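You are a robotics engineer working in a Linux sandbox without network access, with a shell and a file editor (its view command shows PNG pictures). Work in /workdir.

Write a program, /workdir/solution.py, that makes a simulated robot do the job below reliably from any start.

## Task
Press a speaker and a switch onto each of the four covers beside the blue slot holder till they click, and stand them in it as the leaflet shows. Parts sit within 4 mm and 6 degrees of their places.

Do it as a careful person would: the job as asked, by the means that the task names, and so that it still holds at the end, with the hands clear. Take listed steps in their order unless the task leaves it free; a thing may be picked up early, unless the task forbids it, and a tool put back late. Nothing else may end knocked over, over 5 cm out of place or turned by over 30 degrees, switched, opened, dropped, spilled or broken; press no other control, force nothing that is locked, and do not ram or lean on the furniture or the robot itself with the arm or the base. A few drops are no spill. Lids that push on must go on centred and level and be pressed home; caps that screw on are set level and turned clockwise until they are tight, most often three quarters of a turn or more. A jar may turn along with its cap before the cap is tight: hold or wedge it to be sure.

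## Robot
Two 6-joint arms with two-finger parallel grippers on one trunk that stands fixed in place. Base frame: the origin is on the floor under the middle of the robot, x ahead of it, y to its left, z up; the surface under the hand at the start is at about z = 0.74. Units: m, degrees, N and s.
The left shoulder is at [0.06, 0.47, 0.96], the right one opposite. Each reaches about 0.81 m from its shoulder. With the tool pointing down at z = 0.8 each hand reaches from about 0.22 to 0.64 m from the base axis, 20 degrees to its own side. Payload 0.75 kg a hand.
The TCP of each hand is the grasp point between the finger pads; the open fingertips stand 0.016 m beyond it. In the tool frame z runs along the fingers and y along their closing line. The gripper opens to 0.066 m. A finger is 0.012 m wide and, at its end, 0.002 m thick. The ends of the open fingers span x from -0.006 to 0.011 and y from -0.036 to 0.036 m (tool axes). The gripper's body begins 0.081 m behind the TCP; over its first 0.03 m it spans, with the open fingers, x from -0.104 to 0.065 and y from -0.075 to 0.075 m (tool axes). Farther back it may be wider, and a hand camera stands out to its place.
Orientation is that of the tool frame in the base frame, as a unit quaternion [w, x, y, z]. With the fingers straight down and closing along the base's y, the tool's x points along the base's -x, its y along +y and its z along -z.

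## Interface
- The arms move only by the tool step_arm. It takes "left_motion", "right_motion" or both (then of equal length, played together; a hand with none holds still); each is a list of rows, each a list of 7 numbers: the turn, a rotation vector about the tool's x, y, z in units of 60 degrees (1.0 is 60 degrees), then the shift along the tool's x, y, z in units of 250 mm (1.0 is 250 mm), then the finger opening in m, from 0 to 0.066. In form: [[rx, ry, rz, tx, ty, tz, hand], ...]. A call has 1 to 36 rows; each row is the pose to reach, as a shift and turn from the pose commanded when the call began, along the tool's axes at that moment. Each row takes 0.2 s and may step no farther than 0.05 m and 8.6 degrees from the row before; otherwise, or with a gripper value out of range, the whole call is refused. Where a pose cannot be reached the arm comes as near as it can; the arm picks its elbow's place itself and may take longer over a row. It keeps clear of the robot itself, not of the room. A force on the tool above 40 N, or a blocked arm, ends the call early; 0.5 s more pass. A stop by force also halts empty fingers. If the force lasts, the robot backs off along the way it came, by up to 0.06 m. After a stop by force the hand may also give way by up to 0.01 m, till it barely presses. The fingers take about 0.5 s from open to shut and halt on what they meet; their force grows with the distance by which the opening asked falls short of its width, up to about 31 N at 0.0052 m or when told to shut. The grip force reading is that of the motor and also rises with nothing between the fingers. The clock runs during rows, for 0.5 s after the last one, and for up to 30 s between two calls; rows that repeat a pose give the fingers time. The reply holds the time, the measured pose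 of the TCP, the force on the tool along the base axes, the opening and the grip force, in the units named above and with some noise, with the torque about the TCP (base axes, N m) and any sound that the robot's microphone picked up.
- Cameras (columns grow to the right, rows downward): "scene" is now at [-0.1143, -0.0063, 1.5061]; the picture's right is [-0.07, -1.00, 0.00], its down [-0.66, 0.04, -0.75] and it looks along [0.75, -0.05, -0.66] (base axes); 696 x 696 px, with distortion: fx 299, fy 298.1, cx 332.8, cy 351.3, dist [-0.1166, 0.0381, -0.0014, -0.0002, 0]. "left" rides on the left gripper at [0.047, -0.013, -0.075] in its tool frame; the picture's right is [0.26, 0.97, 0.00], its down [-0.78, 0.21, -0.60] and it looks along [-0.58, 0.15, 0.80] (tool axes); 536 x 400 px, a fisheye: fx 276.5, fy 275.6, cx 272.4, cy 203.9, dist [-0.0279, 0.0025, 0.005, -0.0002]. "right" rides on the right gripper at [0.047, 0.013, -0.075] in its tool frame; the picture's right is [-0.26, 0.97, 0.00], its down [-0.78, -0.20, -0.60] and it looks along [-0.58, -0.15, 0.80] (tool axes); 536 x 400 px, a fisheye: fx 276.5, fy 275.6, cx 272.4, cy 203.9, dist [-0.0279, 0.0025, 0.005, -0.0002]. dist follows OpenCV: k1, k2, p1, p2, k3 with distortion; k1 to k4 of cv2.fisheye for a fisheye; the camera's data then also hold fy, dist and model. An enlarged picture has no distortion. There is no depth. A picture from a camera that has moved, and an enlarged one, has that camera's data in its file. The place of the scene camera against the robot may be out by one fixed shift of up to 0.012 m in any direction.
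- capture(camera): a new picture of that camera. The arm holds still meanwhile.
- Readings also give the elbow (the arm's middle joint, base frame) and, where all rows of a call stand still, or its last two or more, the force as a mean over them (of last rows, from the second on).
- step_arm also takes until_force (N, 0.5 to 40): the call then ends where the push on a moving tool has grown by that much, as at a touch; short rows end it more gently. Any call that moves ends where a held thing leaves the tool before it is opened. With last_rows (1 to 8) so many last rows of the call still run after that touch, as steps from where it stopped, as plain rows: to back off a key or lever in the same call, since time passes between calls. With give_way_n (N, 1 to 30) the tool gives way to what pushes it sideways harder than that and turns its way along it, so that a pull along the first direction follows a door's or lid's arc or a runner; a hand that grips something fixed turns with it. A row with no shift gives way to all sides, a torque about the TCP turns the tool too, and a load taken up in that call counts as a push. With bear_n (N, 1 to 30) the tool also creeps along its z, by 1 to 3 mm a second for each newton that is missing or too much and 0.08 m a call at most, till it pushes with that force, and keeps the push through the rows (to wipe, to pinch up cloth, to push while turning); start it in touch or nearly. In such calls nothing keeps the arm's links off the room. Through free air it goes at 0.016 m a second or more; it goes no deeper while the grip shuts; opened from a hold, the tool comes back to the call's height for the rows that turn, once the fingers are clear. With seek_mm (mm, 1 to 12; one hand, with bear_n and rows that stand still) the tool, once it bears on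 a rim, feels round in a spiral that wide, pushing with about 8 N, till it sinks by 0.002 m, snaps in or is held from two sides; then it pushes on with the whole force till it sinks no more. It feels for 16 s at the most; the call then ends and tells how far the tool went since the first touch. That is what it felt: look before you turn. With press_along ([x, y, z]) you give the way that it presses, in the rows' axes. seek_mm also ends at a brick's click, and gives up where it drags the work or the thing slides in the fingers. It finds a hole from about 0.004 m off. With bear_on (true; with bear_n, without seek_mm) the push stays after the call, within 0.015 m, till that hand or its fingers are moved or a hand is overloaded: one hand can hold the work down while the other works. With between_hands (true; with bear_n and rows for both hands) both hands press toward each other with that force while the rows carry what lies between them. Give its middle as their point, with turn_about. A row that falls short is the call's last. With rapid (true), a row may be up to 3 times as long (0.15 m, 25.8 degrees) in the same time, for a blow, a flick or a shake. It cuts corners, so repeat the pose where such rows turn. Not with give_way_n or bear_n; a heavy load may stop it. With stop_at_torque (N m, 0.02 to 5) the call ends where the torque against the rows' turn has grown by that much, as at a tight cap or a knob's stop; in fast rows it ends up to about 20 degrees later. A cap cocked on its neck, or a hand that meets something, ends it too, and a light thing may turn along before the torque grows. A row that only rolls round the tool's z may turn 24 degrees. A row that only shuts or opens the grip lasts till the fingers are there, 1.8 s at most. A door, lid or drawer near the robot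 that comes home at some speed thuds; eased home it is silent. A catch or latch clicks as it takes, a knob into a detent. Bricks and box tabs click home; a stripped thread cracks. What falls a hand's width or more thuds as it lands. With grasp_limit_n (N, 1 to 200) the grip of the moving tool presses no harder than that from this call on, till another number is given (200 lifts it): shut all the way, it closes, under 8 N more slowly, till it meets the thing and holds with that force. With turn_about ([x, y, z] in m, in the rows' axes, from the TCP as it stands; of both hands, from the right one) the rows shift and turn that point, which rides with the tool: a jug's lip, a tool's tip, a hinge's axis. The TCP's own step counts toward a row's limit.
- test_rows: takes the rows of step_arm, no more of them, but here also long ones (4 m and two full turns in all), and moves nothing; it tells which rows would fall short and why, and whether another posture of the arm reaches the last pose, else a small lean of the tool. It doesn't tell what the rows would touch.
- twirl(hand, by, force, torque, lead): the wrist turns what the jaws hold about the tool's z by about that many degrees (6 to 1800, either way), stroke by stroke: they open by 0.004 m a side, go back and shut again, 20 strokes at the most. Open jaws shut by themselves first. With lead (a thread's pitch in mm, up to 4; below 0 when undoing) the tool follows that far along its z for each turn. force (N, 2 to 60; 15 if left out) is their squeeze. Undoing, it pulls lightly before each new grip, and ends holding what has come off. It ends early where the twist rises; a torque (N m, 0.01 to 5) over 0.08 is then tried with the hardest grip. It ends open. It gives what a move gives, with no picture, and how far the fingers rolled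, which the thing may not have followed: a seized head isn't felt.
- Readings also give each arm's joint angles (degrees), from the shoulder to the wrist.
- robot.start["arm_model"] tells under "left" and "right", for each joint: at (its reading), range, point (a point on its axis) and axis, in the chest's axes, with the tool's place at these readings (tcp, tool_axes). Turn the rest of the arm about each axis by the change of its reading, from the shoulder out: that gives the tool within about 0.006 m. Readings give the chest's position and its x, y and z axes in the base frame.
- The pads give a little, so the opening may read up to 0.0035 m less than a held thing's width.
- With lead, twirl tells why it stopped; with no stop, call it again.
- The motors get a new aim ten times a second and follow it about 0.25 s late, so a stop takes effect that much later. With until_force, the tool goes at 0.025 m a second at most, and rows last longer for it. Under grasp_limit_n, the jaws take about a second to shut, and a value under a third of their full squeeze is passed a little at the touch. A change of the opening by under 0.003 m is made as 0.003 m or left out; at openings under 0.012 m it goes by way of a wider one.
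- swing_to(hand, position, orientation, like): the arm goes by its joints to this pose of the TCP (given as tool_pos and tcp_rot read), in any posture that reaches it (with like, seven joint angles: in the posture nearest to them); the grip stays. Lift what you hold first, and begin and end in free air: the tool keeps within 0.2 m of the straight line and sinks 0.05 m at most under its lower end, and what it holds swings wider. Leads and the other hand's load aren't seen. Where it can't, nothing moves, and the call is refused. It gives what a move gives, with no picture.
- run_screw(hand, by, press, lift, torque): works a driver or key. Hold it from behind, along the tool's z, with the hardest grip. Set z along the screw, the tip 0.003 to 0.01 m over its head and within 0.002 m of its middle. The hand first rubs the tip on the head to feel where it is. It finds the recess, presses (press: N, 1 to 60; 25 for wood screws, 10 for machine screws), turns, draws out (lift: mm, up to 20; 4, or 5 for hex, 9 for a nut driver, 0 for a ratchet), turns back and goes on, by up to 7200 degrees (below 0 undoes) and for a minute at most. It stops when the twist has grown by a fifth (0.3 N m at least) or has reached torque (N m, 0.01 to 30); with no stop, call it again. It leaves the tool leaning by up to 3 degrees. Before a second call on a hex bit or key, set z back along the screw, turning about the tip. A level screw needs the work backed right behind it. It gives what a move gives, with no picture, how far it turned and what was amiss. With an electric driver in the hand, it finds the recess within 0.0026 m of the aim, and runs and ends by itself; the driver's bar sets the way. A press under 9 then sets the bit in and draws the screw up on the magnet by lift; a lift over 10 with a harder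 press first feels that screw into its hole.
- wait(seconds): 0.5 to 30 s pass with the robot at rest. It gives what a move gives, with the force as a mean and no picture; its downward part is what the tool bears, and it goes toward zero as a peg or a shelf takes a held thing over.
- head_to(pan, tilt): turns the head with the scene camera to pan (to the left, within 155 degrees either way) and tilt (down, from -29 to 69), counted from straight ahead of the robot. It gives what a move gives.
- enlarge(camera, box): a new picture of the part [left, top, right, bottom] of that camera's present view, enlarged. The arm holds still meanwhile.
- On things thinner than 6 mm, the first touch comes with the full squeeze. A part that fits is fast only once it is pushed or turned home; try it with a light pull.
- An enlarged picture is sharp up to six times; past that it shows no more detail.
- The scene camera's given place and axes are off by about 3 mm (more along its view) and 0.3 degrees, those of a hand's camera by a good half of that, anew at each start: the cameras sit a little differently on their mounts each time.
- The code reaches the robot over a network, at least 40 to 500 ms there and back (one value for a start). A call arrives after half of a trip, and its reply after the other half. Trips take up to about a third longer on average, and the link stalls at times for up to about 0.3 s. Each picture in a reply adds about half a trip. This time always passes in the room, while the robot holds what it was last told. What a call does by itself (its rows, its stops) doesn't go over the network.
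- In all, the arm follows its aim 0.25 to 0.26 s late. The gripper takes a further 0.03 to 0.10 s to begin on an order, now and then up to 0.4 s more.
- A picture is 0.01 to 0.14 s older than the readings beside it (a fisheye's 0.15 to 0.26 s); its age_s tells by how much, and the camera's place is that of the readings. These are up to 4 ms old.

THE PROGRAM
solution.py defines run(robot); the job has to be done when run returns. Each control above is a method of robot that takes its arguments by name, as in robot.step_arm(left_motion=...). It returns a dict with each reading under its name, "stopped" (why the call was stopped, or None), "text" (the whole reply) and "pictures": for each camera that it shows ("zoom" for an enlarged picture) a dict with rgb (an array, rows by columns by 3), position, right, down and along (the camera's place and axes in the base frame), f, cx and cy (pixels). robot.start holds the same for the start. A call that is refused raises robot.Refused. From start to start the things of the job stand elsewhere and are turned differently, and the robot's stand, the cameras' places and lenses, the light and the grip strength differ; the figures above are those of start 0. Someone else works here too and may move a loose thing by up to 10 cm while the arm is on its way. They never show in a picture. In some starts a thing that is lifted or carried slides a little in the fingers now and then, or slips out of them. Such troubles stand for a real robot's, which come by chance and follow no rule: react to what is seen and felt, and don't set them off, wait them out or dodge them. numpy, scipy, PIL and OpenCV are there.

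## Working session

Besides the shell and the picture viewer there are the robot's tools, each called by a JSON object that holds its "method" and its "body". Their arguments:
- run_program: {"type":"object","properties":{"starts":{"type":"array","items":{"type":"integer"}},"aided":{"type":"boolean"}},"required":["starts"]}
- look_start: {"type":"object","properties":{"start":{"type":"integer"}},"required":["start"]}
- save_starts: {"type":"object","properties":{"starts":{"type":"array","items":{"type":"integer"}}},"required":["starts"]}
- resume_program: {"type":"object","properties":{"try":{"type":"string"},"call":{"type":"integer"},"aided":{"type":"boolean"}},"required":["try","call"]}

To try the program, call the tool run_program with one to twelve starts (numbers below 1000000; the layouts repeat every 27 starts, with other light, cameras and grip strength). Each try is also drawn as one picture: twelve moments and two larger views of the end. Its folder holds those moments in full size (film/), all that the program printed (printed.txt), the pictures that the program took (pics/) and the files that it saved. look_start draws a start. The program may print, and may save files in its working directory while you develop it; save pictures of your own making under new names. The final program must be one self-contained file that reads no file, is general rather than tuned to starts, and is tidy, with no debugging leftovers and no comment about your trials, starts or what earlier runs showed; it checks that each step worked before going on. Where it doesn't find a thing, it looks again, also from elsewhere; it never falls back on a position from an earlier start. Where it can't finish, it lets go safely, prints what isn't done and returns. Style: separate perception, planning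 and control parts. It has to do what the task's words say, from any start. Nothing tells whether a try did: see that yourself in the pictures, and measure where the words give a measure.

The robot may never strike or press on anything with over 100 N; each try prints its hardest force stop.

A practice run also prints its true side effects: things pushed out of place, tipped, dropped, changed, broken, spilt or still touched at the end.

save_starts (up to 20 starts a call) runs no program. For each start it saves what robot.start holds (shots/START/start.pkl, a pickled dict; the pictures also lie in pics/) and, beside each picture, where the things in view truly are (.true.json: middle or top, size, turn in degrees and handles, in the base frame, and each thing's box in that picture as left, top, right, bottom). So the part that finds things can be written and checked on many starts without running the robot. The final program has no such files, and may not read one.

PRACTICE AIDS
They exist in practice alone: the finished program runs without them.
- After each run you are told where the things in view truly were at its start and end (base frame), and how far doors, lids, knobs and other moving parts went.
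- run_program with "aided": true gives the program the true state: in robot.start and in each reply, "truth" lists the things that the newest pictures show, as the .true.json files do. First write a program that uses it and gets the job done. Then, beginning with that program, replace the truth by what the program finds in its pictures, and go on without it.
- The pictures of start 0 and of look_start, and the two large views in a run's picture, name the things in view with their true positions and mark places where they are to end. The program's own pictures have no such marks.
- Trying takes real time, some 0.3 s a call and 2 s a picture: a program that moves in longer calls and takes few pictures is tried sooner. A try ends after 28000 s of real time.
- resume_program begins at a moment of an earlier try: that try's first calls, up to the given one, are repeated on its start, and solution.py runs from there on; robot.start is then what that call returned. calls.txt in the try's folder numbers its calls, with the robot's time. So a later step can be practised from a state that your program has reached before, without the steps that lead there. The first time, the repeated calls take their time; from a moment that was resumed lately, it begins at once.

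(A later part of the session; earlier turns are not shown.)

```bash
cd /workdir && cat src/e_arm.py
```

```text
# ======================================================================================
# Control: one arm with its gripper and camera. Poses are true ones, not those of the readings.
# ======================================================================================

class Trouble(Exception):
    """A step did not work."""


class Stopped(Trouble):
    """A move was ended early by the robot."""


OPEN = 66.0
REST = np.array([0.0, -14.0, 124.0, 0.0, 70.0, 0.0])
STIFFNESS = np.array([43.0, 284.0, 284.0, 10.4, 37.0, 10.4])     # of the joints, N m per radian


class Arm:
    def __init__(self, robot, side):
        self.robot, self.side = robot, side
        self.sign = 1 if side == "left" else -1
        self.chain = Chain(robot.start["arm_model"][side], robot.start["chest position"])
        self.shoulder = self.chain.shoulder
        self.offsets, self.base = np.zeros(6), np.eye(4)
        self.held, self.grasp, self.snapped = None, None, False
        self.read(robot.start)
        self.lens = View(robot.start["pictures"][side])
        self.mount = inv(self.tool) @ self.lens.T
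        self.command, self.asked_opening = self.q.copy(), self.opening

    # ---- readings

    def read(self, reply):
        """Takes in a reply; the tool's pose in it sharpens the rounded joint angles."""
        def value(name):
            return np.array(reply[f"{self.side}_{name}"], float)

        q, T = value("joint angles")[Chain.USED], pose(from_quaternion(value("tcp_rot")), 1000 * value("tool_pos"))
        reached, J = self.chain.jacobian(q)
        error = np.r_[T[:3, 3] - reached[:3, 3], rotvec(T[:3, :3] @ reached[:3, :3].T)]
        self.q = q + np.linalg.solve(J.T @ J + 4 * np.eye(6), J.T @ error)
        self.opening = 1000 * float(value("opening"))
        self.force = value("mean force" if f"{self.side}_mean force" in reply else "ft_force")
        self.snapped |= "snap" in str(reply.get("heard"))

    def place(self, q):
        return self.base @ self.chain.forward(q + self.offsets)

    @property
    def tool(self):
        return self.place(self.q)

    @property
    def load(self):
        """The pose of the thing held."""
        return self.tool @ inv(self.grasp)

    @property
    def fingers(self):
        return [solid.grown(0.5).placed(self.tool) for solid in finger_solids(self.opening)]

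    @property
    def parked(self):
        return np.abs(self.q - REST).max() < 3

    def bearing(self, point):
        return np.degrees(np.arctan2(point[1] - self.shoulder[1], point[0] - self.shoulder[0]))

    def look(self, point, span):
        """An enlarged picture, about `span` mm wide at that point."""
        self.lens.T = self.tool @ self.mount
        size = np.array(self.lens.rgb.shape[1::-1])
        half = min(self.lens.f[0] * span / 2 / np.linalg.norm(point - self.lens.eye), size[1] / 2)
        middle = np.clip(self.lens.pixels(np.asarray(point, float)), half, size - half)
        box = [int(a) for a in np.r_[middle - half, middle + half]]
        view = View(self.robot.enlarge(camera=self.side, box=box)["pictures"]["zoom"])
        view.T, view.screens = self.tool @ self.mount, self.fingers
        return view

    # ---- kinematics

    def solve(self, T, near):
        q = self.chain.inverse(inv(self.base) @ T, near + self.offsets)
        return None if q is None else q - self.offsets

    def posture(self, T):
        """The joint angles for a pose, well away from a straight elbow or wrist; None if there are none."""
        q = self.chain.posture(inv(self.base) @ T)
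        if q is None or q[2] < 30 or q[4] < 15 or abs(q[3]) > 150 or self.chain.room(q - self.offsets) < 4:
            return None
        return q - self.offsets

    def line(self, T, q, pace):
        """Joint angles along the straight line from the posture q to the pose T."""
        start, path = self.place(q), []
        distance, angle = gap(start, T)
        for t in easing(max(distance / pace, angle * 3 / pace)):
            q = self.solve(blend(start, T, t), q)
            if q is None or self.chain.room(q) < 1:
                raise Trouble(f"the {self.side} arm cannot reach {T[:3, 3].round()}")
            path.append(q)
        return path

    def sweep(self, goal, q, pace):
        """Joint angles evenly from the posture q to the posture `goal`."""
        distance = gap(self.place(q), self.place(goal))[0]
        return [q + t * (goal - q) for t in easing(max(distance / pace, np.abs(goal - q).max() * 3 / pace))]

    @staticmethod
    def play_of(q):
        """How far the command must lie from a joint to move it backward and forward."""
        return (np.array([-0.15, -1.85 - 0.023 * q[1], -0.55 - 0.006 * q[1], -0.1, -0.1, -0.05]),
                np.array([0.16, -0.17, 0.0, 0.1, 0.1, 0.05]))

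    def slack(self, q):
        """The command under which the joints rest at q with no strain."""
        return q + np.mean(self.play_of(q), 0)

    # ---- moves

    def call(self, control, **arguments):
        try:
            reply = control(**arguments)
        except self.robot.Refused as refusal:
            raise Trouble(f"{self.side} arm: {refusal}") from None
        self.read(reply)
        return reply

    def send(self, commands, **options):
        """Plays joint commands as rows."""
        fine, opening = [self.command], min(self.asked_opening, OPEN) / 1000
        for command in commands:
            distance, angle = gap(self.chain.forward(fine[-1]), self.chain.forward(command))
            fine += list(np.linspace(fine[-1], command, 2 + int(max(distance / 110, angle / 20)))[1:])
        for first in range(1, len(fine), 36):
            origin = inv(self.chain.forward(self.command))
            poses = [origin @ self.chain.forward(c) for c in fine[first:first + 36]]
            rows = [[float(a) for a in np.r_[rotvec(T) / 60, T[:3, 3] / 250, opening]] for T in poses]
            rapid = (np.array([gap(a, b) for a, b in zip([np.eye(4)] + poses, poses)]) > (48, 8.3)).any()
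            reply = self.call(self.robot.step_arm, **{f"{self.side}_motion": rows}, rapid=bool(rapid), **options)
            self.command = fine[first:first + 36][-1]
            if reply["stopped"]:
                self.command = self.q.copy()
                raise Stopped(f"{self.side} arm: {reply['stopped']}")
            if any("out of reach" in remark for remark in reply):
                self.swing(self.q)

    def lead(self, path):
        """Commands that make the joints follow a path in spite of their friction."""
        commands, command, before = [], self.command, self.q
        for k, q in enumerate(path):
            low, high = self.play_of(q)
            way = np.sign(q - before) * (np.abs(q - before) > 0.01)
            ahead = np.where(way > 0, high, low)
            taken_up = np.where(way != 0, before + ahead, command)
            if k == 0 and np.abs(taken_up - command).max() > 0.8:
                commands.append(taken_up)
            command, before = np.where(way != 0, q + ahead, command), q
            commands.append(command)
        return commands

    def follow(self, path):
        self.send(self.lead(path))

    def move(self, *poses, pace=35):
        """Along straight lines through the poses, `pace` mm a row at most."""
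        path = [self.q]
        for T in poses:
            path += self.line(T, path[-1], pace)
        self.follow(path[1:])

    def travel(self, postures, pace=50):
        """By the joints through the postures."""
        path = [self.q]
        for q in postures:
            if np.abs(q - path[-1]).max() > 0.2:
                path += self.sweep(q, path[-1], pace)
        self.follow(path[1:])
        self.check_arrival(self.place(postures[-1]))

    def check_arrival(self, T):
        if gap(self.tool, T)[0] > 11:
            self.swing(self.q)
            raise Trouble(f"the {self.side} arm does not get to {T[:3, 3].round()}")

    def pause(self):
        self.call(self.robot.wait, seconds=0.5)

    def swing(self, q):
        """To a posture by the robot's own joint move, which also makes the commanded pose known."""
        command = self.slack(q)
        aimed = self.chain.forward(command)
        self.call(self.robot.swing_to, hand=self.side, position=[float(a) for a in aimed[:3, 3] / 1000],
                  orientation=to_quaternion(aimed), like=[float(a) for a in np.insert(q, 2, 0)])
        self.command = command

    def before(self, T, point=TIP, way=None, cant=3):
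        """The pose from which to approach the pose T: set back, and canted so that no joint sticks on the way."""
        way, pivot = T[:3, 2] if way is None else way, apply(T, point)
        return pose(rot(apply(turn(z=self.bearing(pivot)), (cant, -cant, 0))), pivot - 12 * way) @ shift(*-pivot) @ T

    def settle(self, T):
        """Moves straight to a pose and takes the strain off the joints, which would else creep on."""
        path = self.line(T, self.q, 17)
        commands = self.lead(path)
        self.send(commands + [commands[-1], self.slack(path[-1])])

    def gets_to(self, T, across, along, point=TIP, way=None, cant=3):
        """Comes to a pose along a way, and anew while a point of the tool ends farther off than allowed."""
        way, aimed = T[:3, 2] if way is None else way, T
        for attempt in range(5):
            if not alike(self.tool, self.before(aimed, point, way, cant), (4, 2.5)):
                self.move(self.before(aimed, point, way, cant), pace=25)
            self.settle(aimed)
            error = apply(self.tool, point) - apply(T, point)
            miss = max(abs(error @ way) / along, np.linalg.norm(np.cross(error, way)) / across)
            if miss < 1 + 0.15 * attempt or np.linalg.norm(error) > 8:
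                break
            aimed = shift(*-np.clip(error / 2, -1, 1)) @ aimed
        return np.linalg.norm(error) < max(across, along) + 1.5

    def approach(self, T, *allowed, **how):
        if not self.gets_to(T, *allowed, **how):
            raise Trouble(f"the {self.side} hand is held up short of {T[:3, 3].round()}")

    def push(self, force):
        """What must be added to the command for the soft joints to bear down with that force."""
        return np.degrees(np.degrees(-force * self.chain.jacobian(self.q)[1][2]) / 1000 / STIFFNESS)

    def drag(self, T, force):
        """Along a straight line to the pose, bearing down with that force."""
        self.send([command + self.push(force) for command in self.lead([self.q] + self.line(T, self.q, 10))])

    def press(self, force):
        """Presses straight down on what the hand touches, and eases off; tells whether something snapped."""
        touching, self.snapped = self.slack(self.q), False
        touching[1] = self.q[1] + self.play_of(self.q)[1][1]
        self.send([touching + self.push(force * share) for share in (0.1, 0.2, 0.4, 0.7, 1, 1, 1)])
        self.send([self.slack(self.q)])
        return self.snapped

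    def press_home(self, force, width):
        """Presses down while feeling round for the seat, `width` mm at most; tells whether something snapped."""
        along = [float(a) for a in -self.chain.forward(self.command)[2, :3]]
        self.snapped = False
        with contextlib.suppress(Stopped):
            self.send([self.command] * 3, bear_n=force, seek_mm=width, press_along=along)
        self.command = self.q.copy()
        return self.snapped

    def grip(self, opening, limit=200):
        self.asked_opening = opening
        self.send([self.command], grasp_limit_n=limit)

    def let_go(self, opening):
        self.held = None
        self.grip(opening)


def easing(rows):
    """Fractions of a way that takes about so many rows at full pace, with a gentle start and end."""
    count = int(np.ceil(rows))
    if rows < 0.15:
        return np.ones(1)
    speeds = np.r_[0.4, np.ones(count), 0.45, 0.12]
    return np.cumsum(speeds) / speeds.sum()


class Head:
    """The camera on the robot's head, set once to look at the table."""

    def __init__(self, robot):
        self.robot, self.shift = robot, np.eye(4)
        robot.head_to(pan=0, tilt=52)
        self.whole = View(robot.capture(camera="scene")["pictures"]["scene"])

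    def look(self, point, span):
        """An enlarged picture, about `span` mm wide at that point."""
        middle = self.whole.pixels(np.asarray(point, float))
        half = self.whole.f[0] * span / 2 / np.linalg.norm(point - self.whole.eye)
        box = [int(a) for a in np.r_[middle - half, middle + half]]
        view = View(self.robot.enlarge(camera="scene", box=box)["pictures"]["zoom"])
        view.T = self.shift @ view.T
        return view
```

```bash
cd /workdir && cat src/a_geometry.py src/d_scene.py
```

```text
"""Fits a speaker and a switch to each of four covers and stands the covers in the slot holder."""
import contextlib
import functools
import itertools

import cv2
import numpy as np
from numpy.lib.stride_tricks import sliding_window_view
from scipy.ndimage import gaussian_filter1d, map_coordinates
from scipy.sparse import csr_matrix
from scipy.spatial.transform import Rotation

# ======================================================================================
# Geometry. Lengths are in mm and angles in degrees; a pose is a 4 x 4 matrix.
# ======================================================================================

TABLE = 740.0
SIDES = ("left", "right")


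def rot(vector):
    return cv2.Rodrigues(np.radians(np.asarray(vector, float)))[0]


def rotvec(R):
    R = R[:3, :3]
    w = np.array([R[2, 1] - R[1, 2], R[0, 2] - R[2, 0], R[1, 0] - R[0, 1]]) / 2
    s, c = np.linalg.norm(w), (np.trace(R) - 1) / 2
    if c < -0.99:
        return np.degrees(cv2.Rodrigues(np.ascontiguousarray(R))[0].ravel())
    return np.degrees(w * (np.arctan2(s, c) / s if s > 1e-12 else 1.0))


def pose(R=None, p=(0, 0, 0)):
    T = np.eye(4)
    if R is not None:
        T[:3, :3] = R[:3, :3]
    T[:3, 3] = p
    return T


def shift(x=0.0, y=0.0, z=0.0):
    return pose(None, (x, y, z))


def turn(x=0.0, y=0.0, z=0.0):
    return pose(rot((x, y, z)))


def step(x):
    return pose(rot(x[3:6]), x[:3])


def unstep(T):
    return np.r_[T[:3, 3], rotvec(T)]


def inv(T):
    return pose(T[:3, :3].T, -T[:3, :3].T @ T[:3, 3])


def apply(T, points):
    return np.asarray(points, float) @ T[:3, :3].T + T[:3, 3]


def apply_each(poses, points):
    return np.asarray(points, float) @ poses[:, :3, :3].transpose(0, 2, 1) + poses[:, None, :3, 3]


def cast(eye, points, z):
    """Where the lines of sight through the points meet the level z."""
    return eye + (points - eye) * (z - eye[2]) / (points[..., 2:] - eye[2])


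def blend(A, B, t):
    return pose(A[:3, :3] @ rot(t * rotvec(inv(A) @ B)), (1 - t) * A[:3, 3] + t * B[:3, 3])


def gap(A, B):
    """Distance and angle between two poses."""
    return np.linalg.norm(A[:3, 3] - B[:3, 3]), np.linalg.norm(rotvec(inv(A) @ B))


def alike(A, B, limits):
    """Whether two poses lie within a distance and an angle of each other."""
    return np.all(np.less(gap(A, B), limits))


def unlike(poses, count, limits):
    """The first so many of the poses that are not alike."""
    found = []
    for T in poses:
        if len(found) < count and not any(alike(T, other, limits) for other in found):
            found.append(T)
    return found


def scattered(poses, spread, count, chance):
    """So many poses round each of these, up to about `spread` mm and degrees from it."""
    poses = np.repeat(poses, count, 0)
    shifts, turns = chance.normal(size=(2, len(poses), 3)) * chance.uniform(0.1, 0.6, (len(poses), 1)) * spread
    poses[:, :3, 3] += shifts
    poses[:, :3, :3] = Rotation.from_rotvec(turns, degrees=True).as_matrix() @ poses[:, :3, :3]
    return poses


def unit(v):
    return v / (np.linalg.norm(v, axis=-1, keepdims=True) + 1e-12)


def square_up(M):
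    u, _, vt = np.linalg.svd(np.asarray(M, float))
    return u @ vt


def flat(x, y, yaw, z=TABLE):
    return shift(x, y, z) @ turn(z=yaw)


def yaw_of(T):
    return np.degrees(np.arctan2(T[1, 0], T[0, 0]))


def wrap(angle):
    return (angle + 180.0) % 360.0 - 180.0


def from_quaternion(q):
    q = unit(np.asarray(q, float))
    return rot(unit(q[1:]) * 2 * np.degrees(np.arctan2(np.linalg.norm(q[1:]), q[0])))


def to_quaternion(T):
    v = np.radians(rotvec(T))
    half = np.linalg.norm(v) / 2
    return [float(np.cos(half))] + [float(a) for a in unit(v) * np.sin(half)]


def angle_between(a, b):
    return np.degrees(np.arccos(np.clip(unit(np.asarray(a, float)) @ unit(np.asarray(b, float)), -1, 1)))


def turning(a, b):
    """The least turn that takes the direction a to the direction b."""
    return pose(rot(unit(np.cross(a, b)) * angle_between(a, b)))


UP = np.array([0.0, 0.0, 1.0])
ALL_AXES = np.eye(3)
DOWN = turn(y=180)


def aim(p, yaw=0.0, lean=0.0):
    """Tool pose at p, fingers down, turned by yaw and leaning so that the fingers point ahead."""
    return shift(*p) @ turn(z=yaw) @ turn(y=-lean) @ DOWN


class Chain:
    """Kinematics of one six-joint arm."""
    USED = [0, 1, 3, 4, 5, 6]

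    def __init__(self, model, chest):
        chest = 1000 * np.asarray(chest, float)
        self.at = np.array(model["at"], float)[self.USED]
        self.limits = np.array(model["range"], float)[self.USED]
        self.points = 1000 * np.array(model["point"], float)[self.USED] + chest
        self.axes = unit(np.array(model["axis"], float)[self.USED])
        self.tool = pose(square_up(np.array(model["tool_axes"]).T), 1000 * np.array(model["tcp"]) + chest)
        tool, axes, points = self.joints(np.zeros(6))
        self.shoulder, self.wrist, self.handedness = points[1], apply(inv(tool), points[4]), np.sign(axes[0, 2])
        self.upper_arm, self.forearm = (complex(*link[::-2]) for link in (points[2] - points[1], points[4] - points[2]))

    def joints(self, q):
        """The tool's pose, and each joint's axis and a point on it."""
        T, axes, points = np.eye(4), [], []
        for axis, point, angle in zip(self.axes, self.points, q - self.at):
            axes.append(T[:3, :3] @ axis)
            points.append(apply(T, point))
            R = rot(axis * angle)
            T = T @ pose(R, point - R @ point)
        return T @ self.tool, np.array(axes), np.array(points)

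    def forward(self, q):
        return self.joints(q)[0]

    def jacobian(self, q):
        T, axes, points = self.joints(q)
        return T, np.vstack([np.radians(np.cross(axes, T[:3, 3] - points)).T, axes.T])

    def inverse(self, target, q):
        """Joint angles for a pose, nearest to q; None where it is out of reach."""
        q = np.array(q, float)
        for _ in range(40):
            T, J = self.jacobian(q)
            error = np.r_[target[:3, 3] - T[:3, 3], rotvec(target[:3, :3] @ T[:3, :3].T)]
            if np.abs(error).max() < 1e-3:
                return q
            change = np.linalg.solve(J.T @ J + 1e-4 * np.eye(6), J.T @ error)
            q += change * min(1.0, 20 / np.abs(change).max())
        return None

    def posture(self, target):
        """Joint angles for a pose with the elbow up and the wrist bent forward; None where it is out of reach."""
        x, y, z = apply(target, self.wrist) - self.shoulder
        a, b, out = self.upper_arm, self.forearm, complex(z, np.hypot(x, y))
        cosine = (abs(out) ** 2 - abs(a) ** 2 - abs(b) ** 2) / (2 * abs(a * b))
        if abs(cosine) > 1:
            return None
        swivel, elbow = np.arctan2(y, x), np.arccos(cosine) + np.angle(a / b)
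        shoulder = np.angle(out / (a + b * np.exp(1j * elbow)))
        M = rot((0, -np.degrees(shoulder + elbow), 0)) @ rot((0, 0, -np.degrees(swivel))) @ target[:3, :3]
        rolls = self.handedness * np.array([swivel, np.arctan2(M[1, 2], M[0, 2]), np.arctan2(M[2, 1], -M[2, 0])])
        return np.degrees([rolls[0], shoulder, elbow, rolls[1], np.arccos(np.clip(M[2, 2], -1, 1)), rolls[2]])

    def room(self, q):
        """Degrees left to the nearest joint limit."""
        return np.minimum(q - self.limits[:, 0], self.limits[:, 1] - q).min()

# ======================================================================================
# Perception, part 4: the table as a whole.
# ======================================================================================

class Thing:
    def __init__(self, kind, T):
        self.kind, self.T = kind, T

    @property
    def at(self):
        return self.T[:3, 3]

    def hulls(self):
        return [apply(self.T, hull) for hull in HULLS[self.kind]]


class Relief:
    """The height over the table of what lies on it, on a grid of 1 mm."""

    def __init__(self, origin, heights, beyond=100.0):
        self.origin, self.heights, self.beyond = origin, heights, beyond

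    def cells(self, points):
        return np.int32(np.round(points[..., :2] - self.origin))

    def add(self, things):
        for hull in sorted((hull for thing in things for hull in thing.hulls()), key=lambda hull: hull[:, 2].max()):
            low, high = np.maximum(self.cells(hull.min(0)), 0), np.maximum(self.cells(hull.max(0)) + 1, 0)
            part = self.heights[low[1]:high[1], low[0]:high[0]]
            if part.size:
                mask = cv2.fillConvexPoly(np.zeros(part.shape, np.uint8), cv2.convexHull(self.cells(hull) - low), 1)
                np.maximum(part, mask * np.float32(hull[:, 2].max() - TABLE), out=part)
        return self

    def at(self, points):
        x, y = np.moveaxis(self.cells(points), -1, 0)
        rows, columns = self.heights.shape
        heights = self.heights[np.clip(y, 0, rows - 1), np.clip(x, 0, columns - 1)]
        return np.where((y < 0) | (y >= rows), np.maximum(heights, self.beyond), heights)

    def clearance(self, points):
        return (points[..., 2] - TABLE - self.at(points)).min(-1)

    def widened(self, by):
        return Relief(self.origin, cv2.dilate(self.heights, disc(by)))

    def landing(self, eye, point, height):
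        """Where the line of sight through the point comes down to `height` over what lies there."""
        line = eye + (point - eye) * ((np.arange(TABLE + 30, TABLE, -0.5) - eye[2]) / (point[2] - eye[2]))[:, None]
        return line[np.argmax(line[:, 2] <= TABLE + self.at(line) + height)]


def disc(radius):
    return cv2.getStructuringElement(cv2.MORPH_ELLIPSE, (2 * radius + 1, 2 * radius + 1))


def magnet_spots(whiteness):
    """How much whiter each spot of a top view is than all of a speaker's rim around it."""
    rim = [np.roll(whiteness, np.int32(np.round(p[1::-1])), (0, 1)) for p in circle((1.5, 0, 0), 9.3, 16)[0]]
    return cv2.GaussianBlur(whiteness, (0, 0), 3) - np.max(rim, 0)


class Scene:
    """The things on the table, from a wide picture of the covers and a closer one of the parts board."""
    CLUTTER, LEVEL = 25.0, TABLE + 8

    def __init__(self, wide, close, holder, standing):
        self.eye = close.eye
        self.fixed = [Thing("holder", holder)] + [Thing("cover", holder @ T) for T in STANDS[:standing]]
        centre = apply(holder, (220, -60, 0))
        self.covers = [Thing("cover", levelled(fit.T, wide.eye)) for fit in find_covers(wide, centre, 340, 7)]
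        self.boards = [Thing("board", fit.T) for fit in find_boards(close, apply(holder, (0, -180, 0)), 220)]
        top = self.from_above([wide, close])
        self.origin = top.points[0, 0, :2]
        self.green = np.uint8(top.seen & (off_mat(cv2.GaussianBlur(top.rgb, (0, 0), 1)) < 0.5))
        behind_edge = np.maximum.accumulate(cv2.morphologyEx(self.green, cv2.MORPH_OPEN, disc(2)), 1)
        self.table = cv2.morphologyEx(behind_edge, cv2.MORPH_CLOSE, disc(6)) > 0
        self.speakers, self.switches = self.find_parts(close, top)
        self.clutter = self.find_clutter(top)

    def from_above(self, views):
        return TopView(views, self.fixed[0].at[:2] + (-70, -150), (310, 450), self.LEVEL, 1.0)

    def add_view(self, view, point):
        """Adds the things that a picture from elsewhere shows round a point."""
        def add(known, found, apart):
            known += [new for new in found if all(np.linalg.norm(new.at - old.at) > apart for old in known)]

        add(self.covers, [Thing("cover", levelled(fit.T, view.eye)) for fit in find_covers(view, point, 200, 4)], 60)
        top = self.from_above([view])
        for known, found in zip((self.speakers, self.switches), self.find_parts(view, top)):
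            add(known, found, 15)
        self.clutter = self.find_clutter(top)

    @property
    def things(self):
        return self.fixed + self.covers + self.boards + self.speakers + self.switches

    def parts(self, kind):
        return self.speakers if kind == "speaker" else self.switches

    def claim(self, last, kinds):
        """Lists the cover that lies nearest to the place `last`; parts of these kinds on its seats count as its own."""
        near = sorted((cover for cover in self.covers if np.linalg.norm((cover.at - last)[:2]) < 115),
                      key=lambda cover: np.linalg.norm(cover.at - last))[:1]
        for kind, cover in itertools.product(kinds, near):
            self.parts(kind)[:] = [part for part in self.parts(kind)
                                   if np.linalg.norm(apply(inv(cover.T @ SEATS[kind]), part.at)[:2]) > 14]
        return near

    def relief(self, *without):
        return Relief(self.origin, self.clutter.copy()).add([t for t in self.things if t not in without])

    def free_room(self, *without, overhang=0, level=0.0):
        """How far each place is from the nearest edge or thing higher than `level`, laid out like a relief."""
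        free = (self.relief(*without).heights <= level) & (self.table | np.roll(self.table, -overhang, 1))
        distances = cv2.distanceTransform(np.pad(np.uint8(free)[1:-1, 1:-1], 1), cv2.DIST_L2, 5)
        return Relief(self.origin, distances, 0.0)

    def bare(self, things):
        return Relief(self.origin, np.zeros(self.table.shape, np.float32)).add(things)

    def settle(self, part, views):
        """Sets the board right by close views of a part, and raises the part out of what it lies on."""
        for board in self.boards:
            fit = Fit(views, BOARD, board.T, slack(2, 1, 1.5), reaches(views[0], part.at, 4), 3.0)
            if fit.hits > 12 and fit.share > 0.3:
                board.T = flat(*fit.T[:2, 3], yaw_of(fit.T))
        ground = Relief(self.origin, cv2.erode(self.bare(self.covers + self.boards).heights, disc(3)))
        part.T = shift(z=np.clip(-ground.clearance(np.vstack(part.hulls())), 0, 4)) @ part.T

    def white(self, view):
        """The colour of white in a picture."""
        spots = [board.T @ shift(x, -10, BOARD_TOP) for board in self.boards for x in (-66, -36, 0, 36, 66)]
        whites = [np.percentile(patch(view, T, 8), 70, axis=0) for T in spots if view.shows(T[None, :3, 3])[0]]
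        return np.median(whites, 0) if whites else np.percentile(view.rgb, 98, axis=(0, 1))

    def find_parts(self, view, top):
        """Speakers show as a bright magnet in a dark green ring, and switches by their copper."""
        ground, eye = self.bare(self.covers + self.boards), view.eye
        rgb = cv2.GaussianBlur(top.rgb, (0, 0), 1) * np.float32(200 / self.white(view))
        magnets = magnet_spots(rgb.min(-1) / 200)
        peaks = (magnets == cv2.dilate(magnets, disc(10))) & (magnets > 0.2) & self.table
        spots = [ground.landing(eye, p, SPEAKER_HEIGHT) for p in top.points[peaks] if self.in_the_open(p, eye)]
        speakers = [Thing("speaker", turned_to_tab(view, shift(*p - SPEAKER_HEIGHT * UP))) for p in spots]
        copper = np.uint8((warmth(rgb + 25) > 0.02) & self.table & ~(cv2.dilate(np.uint8(peaks), disc(15)) > 0))
        count, labels, stats, _ = cv2.connectedComponentsWithStats(cv2.morphologyEx(copper, cv2.MORPH_CLOSE, disc(2)))
        glints = [top.points[labels == k].mean(0) for k in range(1, count)
                  if stats[k, cv2.CC_STAT_AREA] >= 40 and stats[k, 2:4].max() <= 45]
        filled = Relief(self.origin, cv2.morphologyEx(ground.heights, cv2.MORPH_CLOSE, disc(3)))
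        glints = [filled.landing(eye, p, 5.0) for p in glints if self.in_the_open(p, eye)]
        return speakers, [Thing("glint", shift(*p)) for p in glints]

    def in_the_open(self, point, eye):
        """Whether a point of the top view lies short of the leaflets and isn't hidden by the holder's load."""
        holder = self.fixed[0].T
        standing = [Solid.box((-70, -75, -5), (70, 80, 25)).placed(thing.T) for thing in self.fixed[1:]]
        x, y, _ = apply(inv(holder), point)
        return -240 < x < 420 and y < (190 if x > 80 else -92) and not any(s.hides(eye, point) for s in standing)

    def painted(self, hulls):
        """A map of the places that the hulls lie over."""
        mask = np.zeros_like(self.green)
        for hull in hulls:
            cv2.fillConvexPoly(mask, cv2.convexHull(np.int32(hull[:, :2] - self.origin)), 1)
        return mask

    def find_clutter(self, top):
        """Heights assumed for all that is neither mat nor a known thing, the leaflets behind included."""
        hulls = [hull for thing in self.things for hull in thing.hulls()]
        known = self.painted(np.vstack([hull, cast(self.eye, hull, self.LEVEL)]) for hull in hulls)
        unknown = np.uint8(self.table & (self.green == 0) & (cv2.dilate(known, disc(6)) == 0))
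        heights = self.CLUTTER * np.float32(cv2.morphologyEx(unknown, cv2.MORPH_OPEN, disc(5)))
        heights[apply(inv(self.fixed[0].T), top.points)[..., 1] > 228] = 300
        return heights


class Clues:
    """What one picture tells of a cover at any pose: a dark area with a border round it and four bright beads."""
    BORDER = rounded_outline(COVER_HALF, 9.0, 8.0)

    def __init__(self, scene, view, known):
        top, self.scene, self.eye = scene.from_above([view]), scene, view.eye
        taken = scene.painted(cast(view.eye, hull, scene.LEVEL) for cover in known for hull in cover.hulls())
        dark, rgb = np.float32(top.darkness()), np.log(cv2.GaussianBlur(top.rgb, (0, 0), 0.7) + 10)
        area = np.minimum((2 * dark - 1) * (top.seen & scene.table), 1 - cv2.dilate(taken, disc(3)))
        spots = np.clip(2 * cv2.morphologyEx(rgb.min(-1), cv2.MORPH_TOPHAT, disc(4)) - 0.3, 0, 1)
        self.area, self.spots = cv2.GaussianBlur(area, (0, 0), 3), spots * top.seen * cv2.blur(dark, (11, 11))
        self.light = np.where(top.seen, rgb.max(-1), np.nan)

    def merit(self, poses, blur):
        def shown(layer, points):
            return Relief(self.scene.origin, layer, 0.0).at(cast(self.eye, apply_each(poses, points), self.scene.LEVEL))

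        outward = blur * np.cross(self.BORDER[1], UP)
        rise = np.nan_to_num(shown(self.light, self.BORDER[0] + outward) - shown(self.light, self.BORDER[0] - outward))
        border = 0.6 * np.clip(rise / 0.5, 0, 1) + 0.4 * np.clip(np.abs(rise) / 0.12, 0, 1)
        spots = cv2.GaussianBlur(cv2.dilate(self.spots, disc(int(0.8 * blur))), (0, 0), blur / 2)
        turned = (unit(self.eye - poses[:, :3, 3]) * poses[:, :3, 2]).sum(1)
        area = np.abs(turned) * shown(self.area, COVER_FACE).mean(1)
        return border.mean(1) + 0.7 * (area + (turned > 0) * shown(spots, COVER_TERMINALS).mean(1))


def find_fallen_cover(scene, cover, views, point, kinds):
    """Finds where a cover with these parts has come to lie round the point, at whatever slope."""
    clues = [Clues(scene, view, [c for c in scene.fixed[1:] + scene.covers if c is not cover]) for view in views]
    tilts = [(0, 0)] + [(by * x, by * y) for by in (25, 60) for x, y in ((1, 0), (-1, 0), (0, 1), (0, -1))]
    poses = np.array([flat(point[0] + x, point[1] + y, 0, TABLE + 45) @ turn(*tilted) @ turn(z=yaw) for tilted in tilts
                      for yaw in range(0, 360, 30) for x in range(-120, 121, 24) for y in range(-120, 121, 24)])
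    chance = np.random.default_rng(0)
    for spread in (24, 20, 16, 12, 12, 9, 9, 7, 7, 5, 5, 4, 3, 3, 2):
        height = apply_each(poses, Clues.BORDER[0])[..., 2].min(1) - TABLE
        merit = np.mean([clue.merit(poses, max(1.5, spread / 1.5)) for clue in clues], 0)
        merit -= np.maximum(0, np.abs(height - 22) - 22) / 140
        best = np.array(unlike(poses[np.argsort(-merit)[:400]], 24, (max(spread, 5),) * 2))
        poses = np.vstack([best, best @ turn(z=180), scattered(best, spread, 58, chance)])
    for view in views:
        view.screens += [solid.placed(scene.fixed[0].T) for solid in HOLDER.solids[2:]]
    return fit_fallen_cover(views, best[:4], kinds, 1.5)
```

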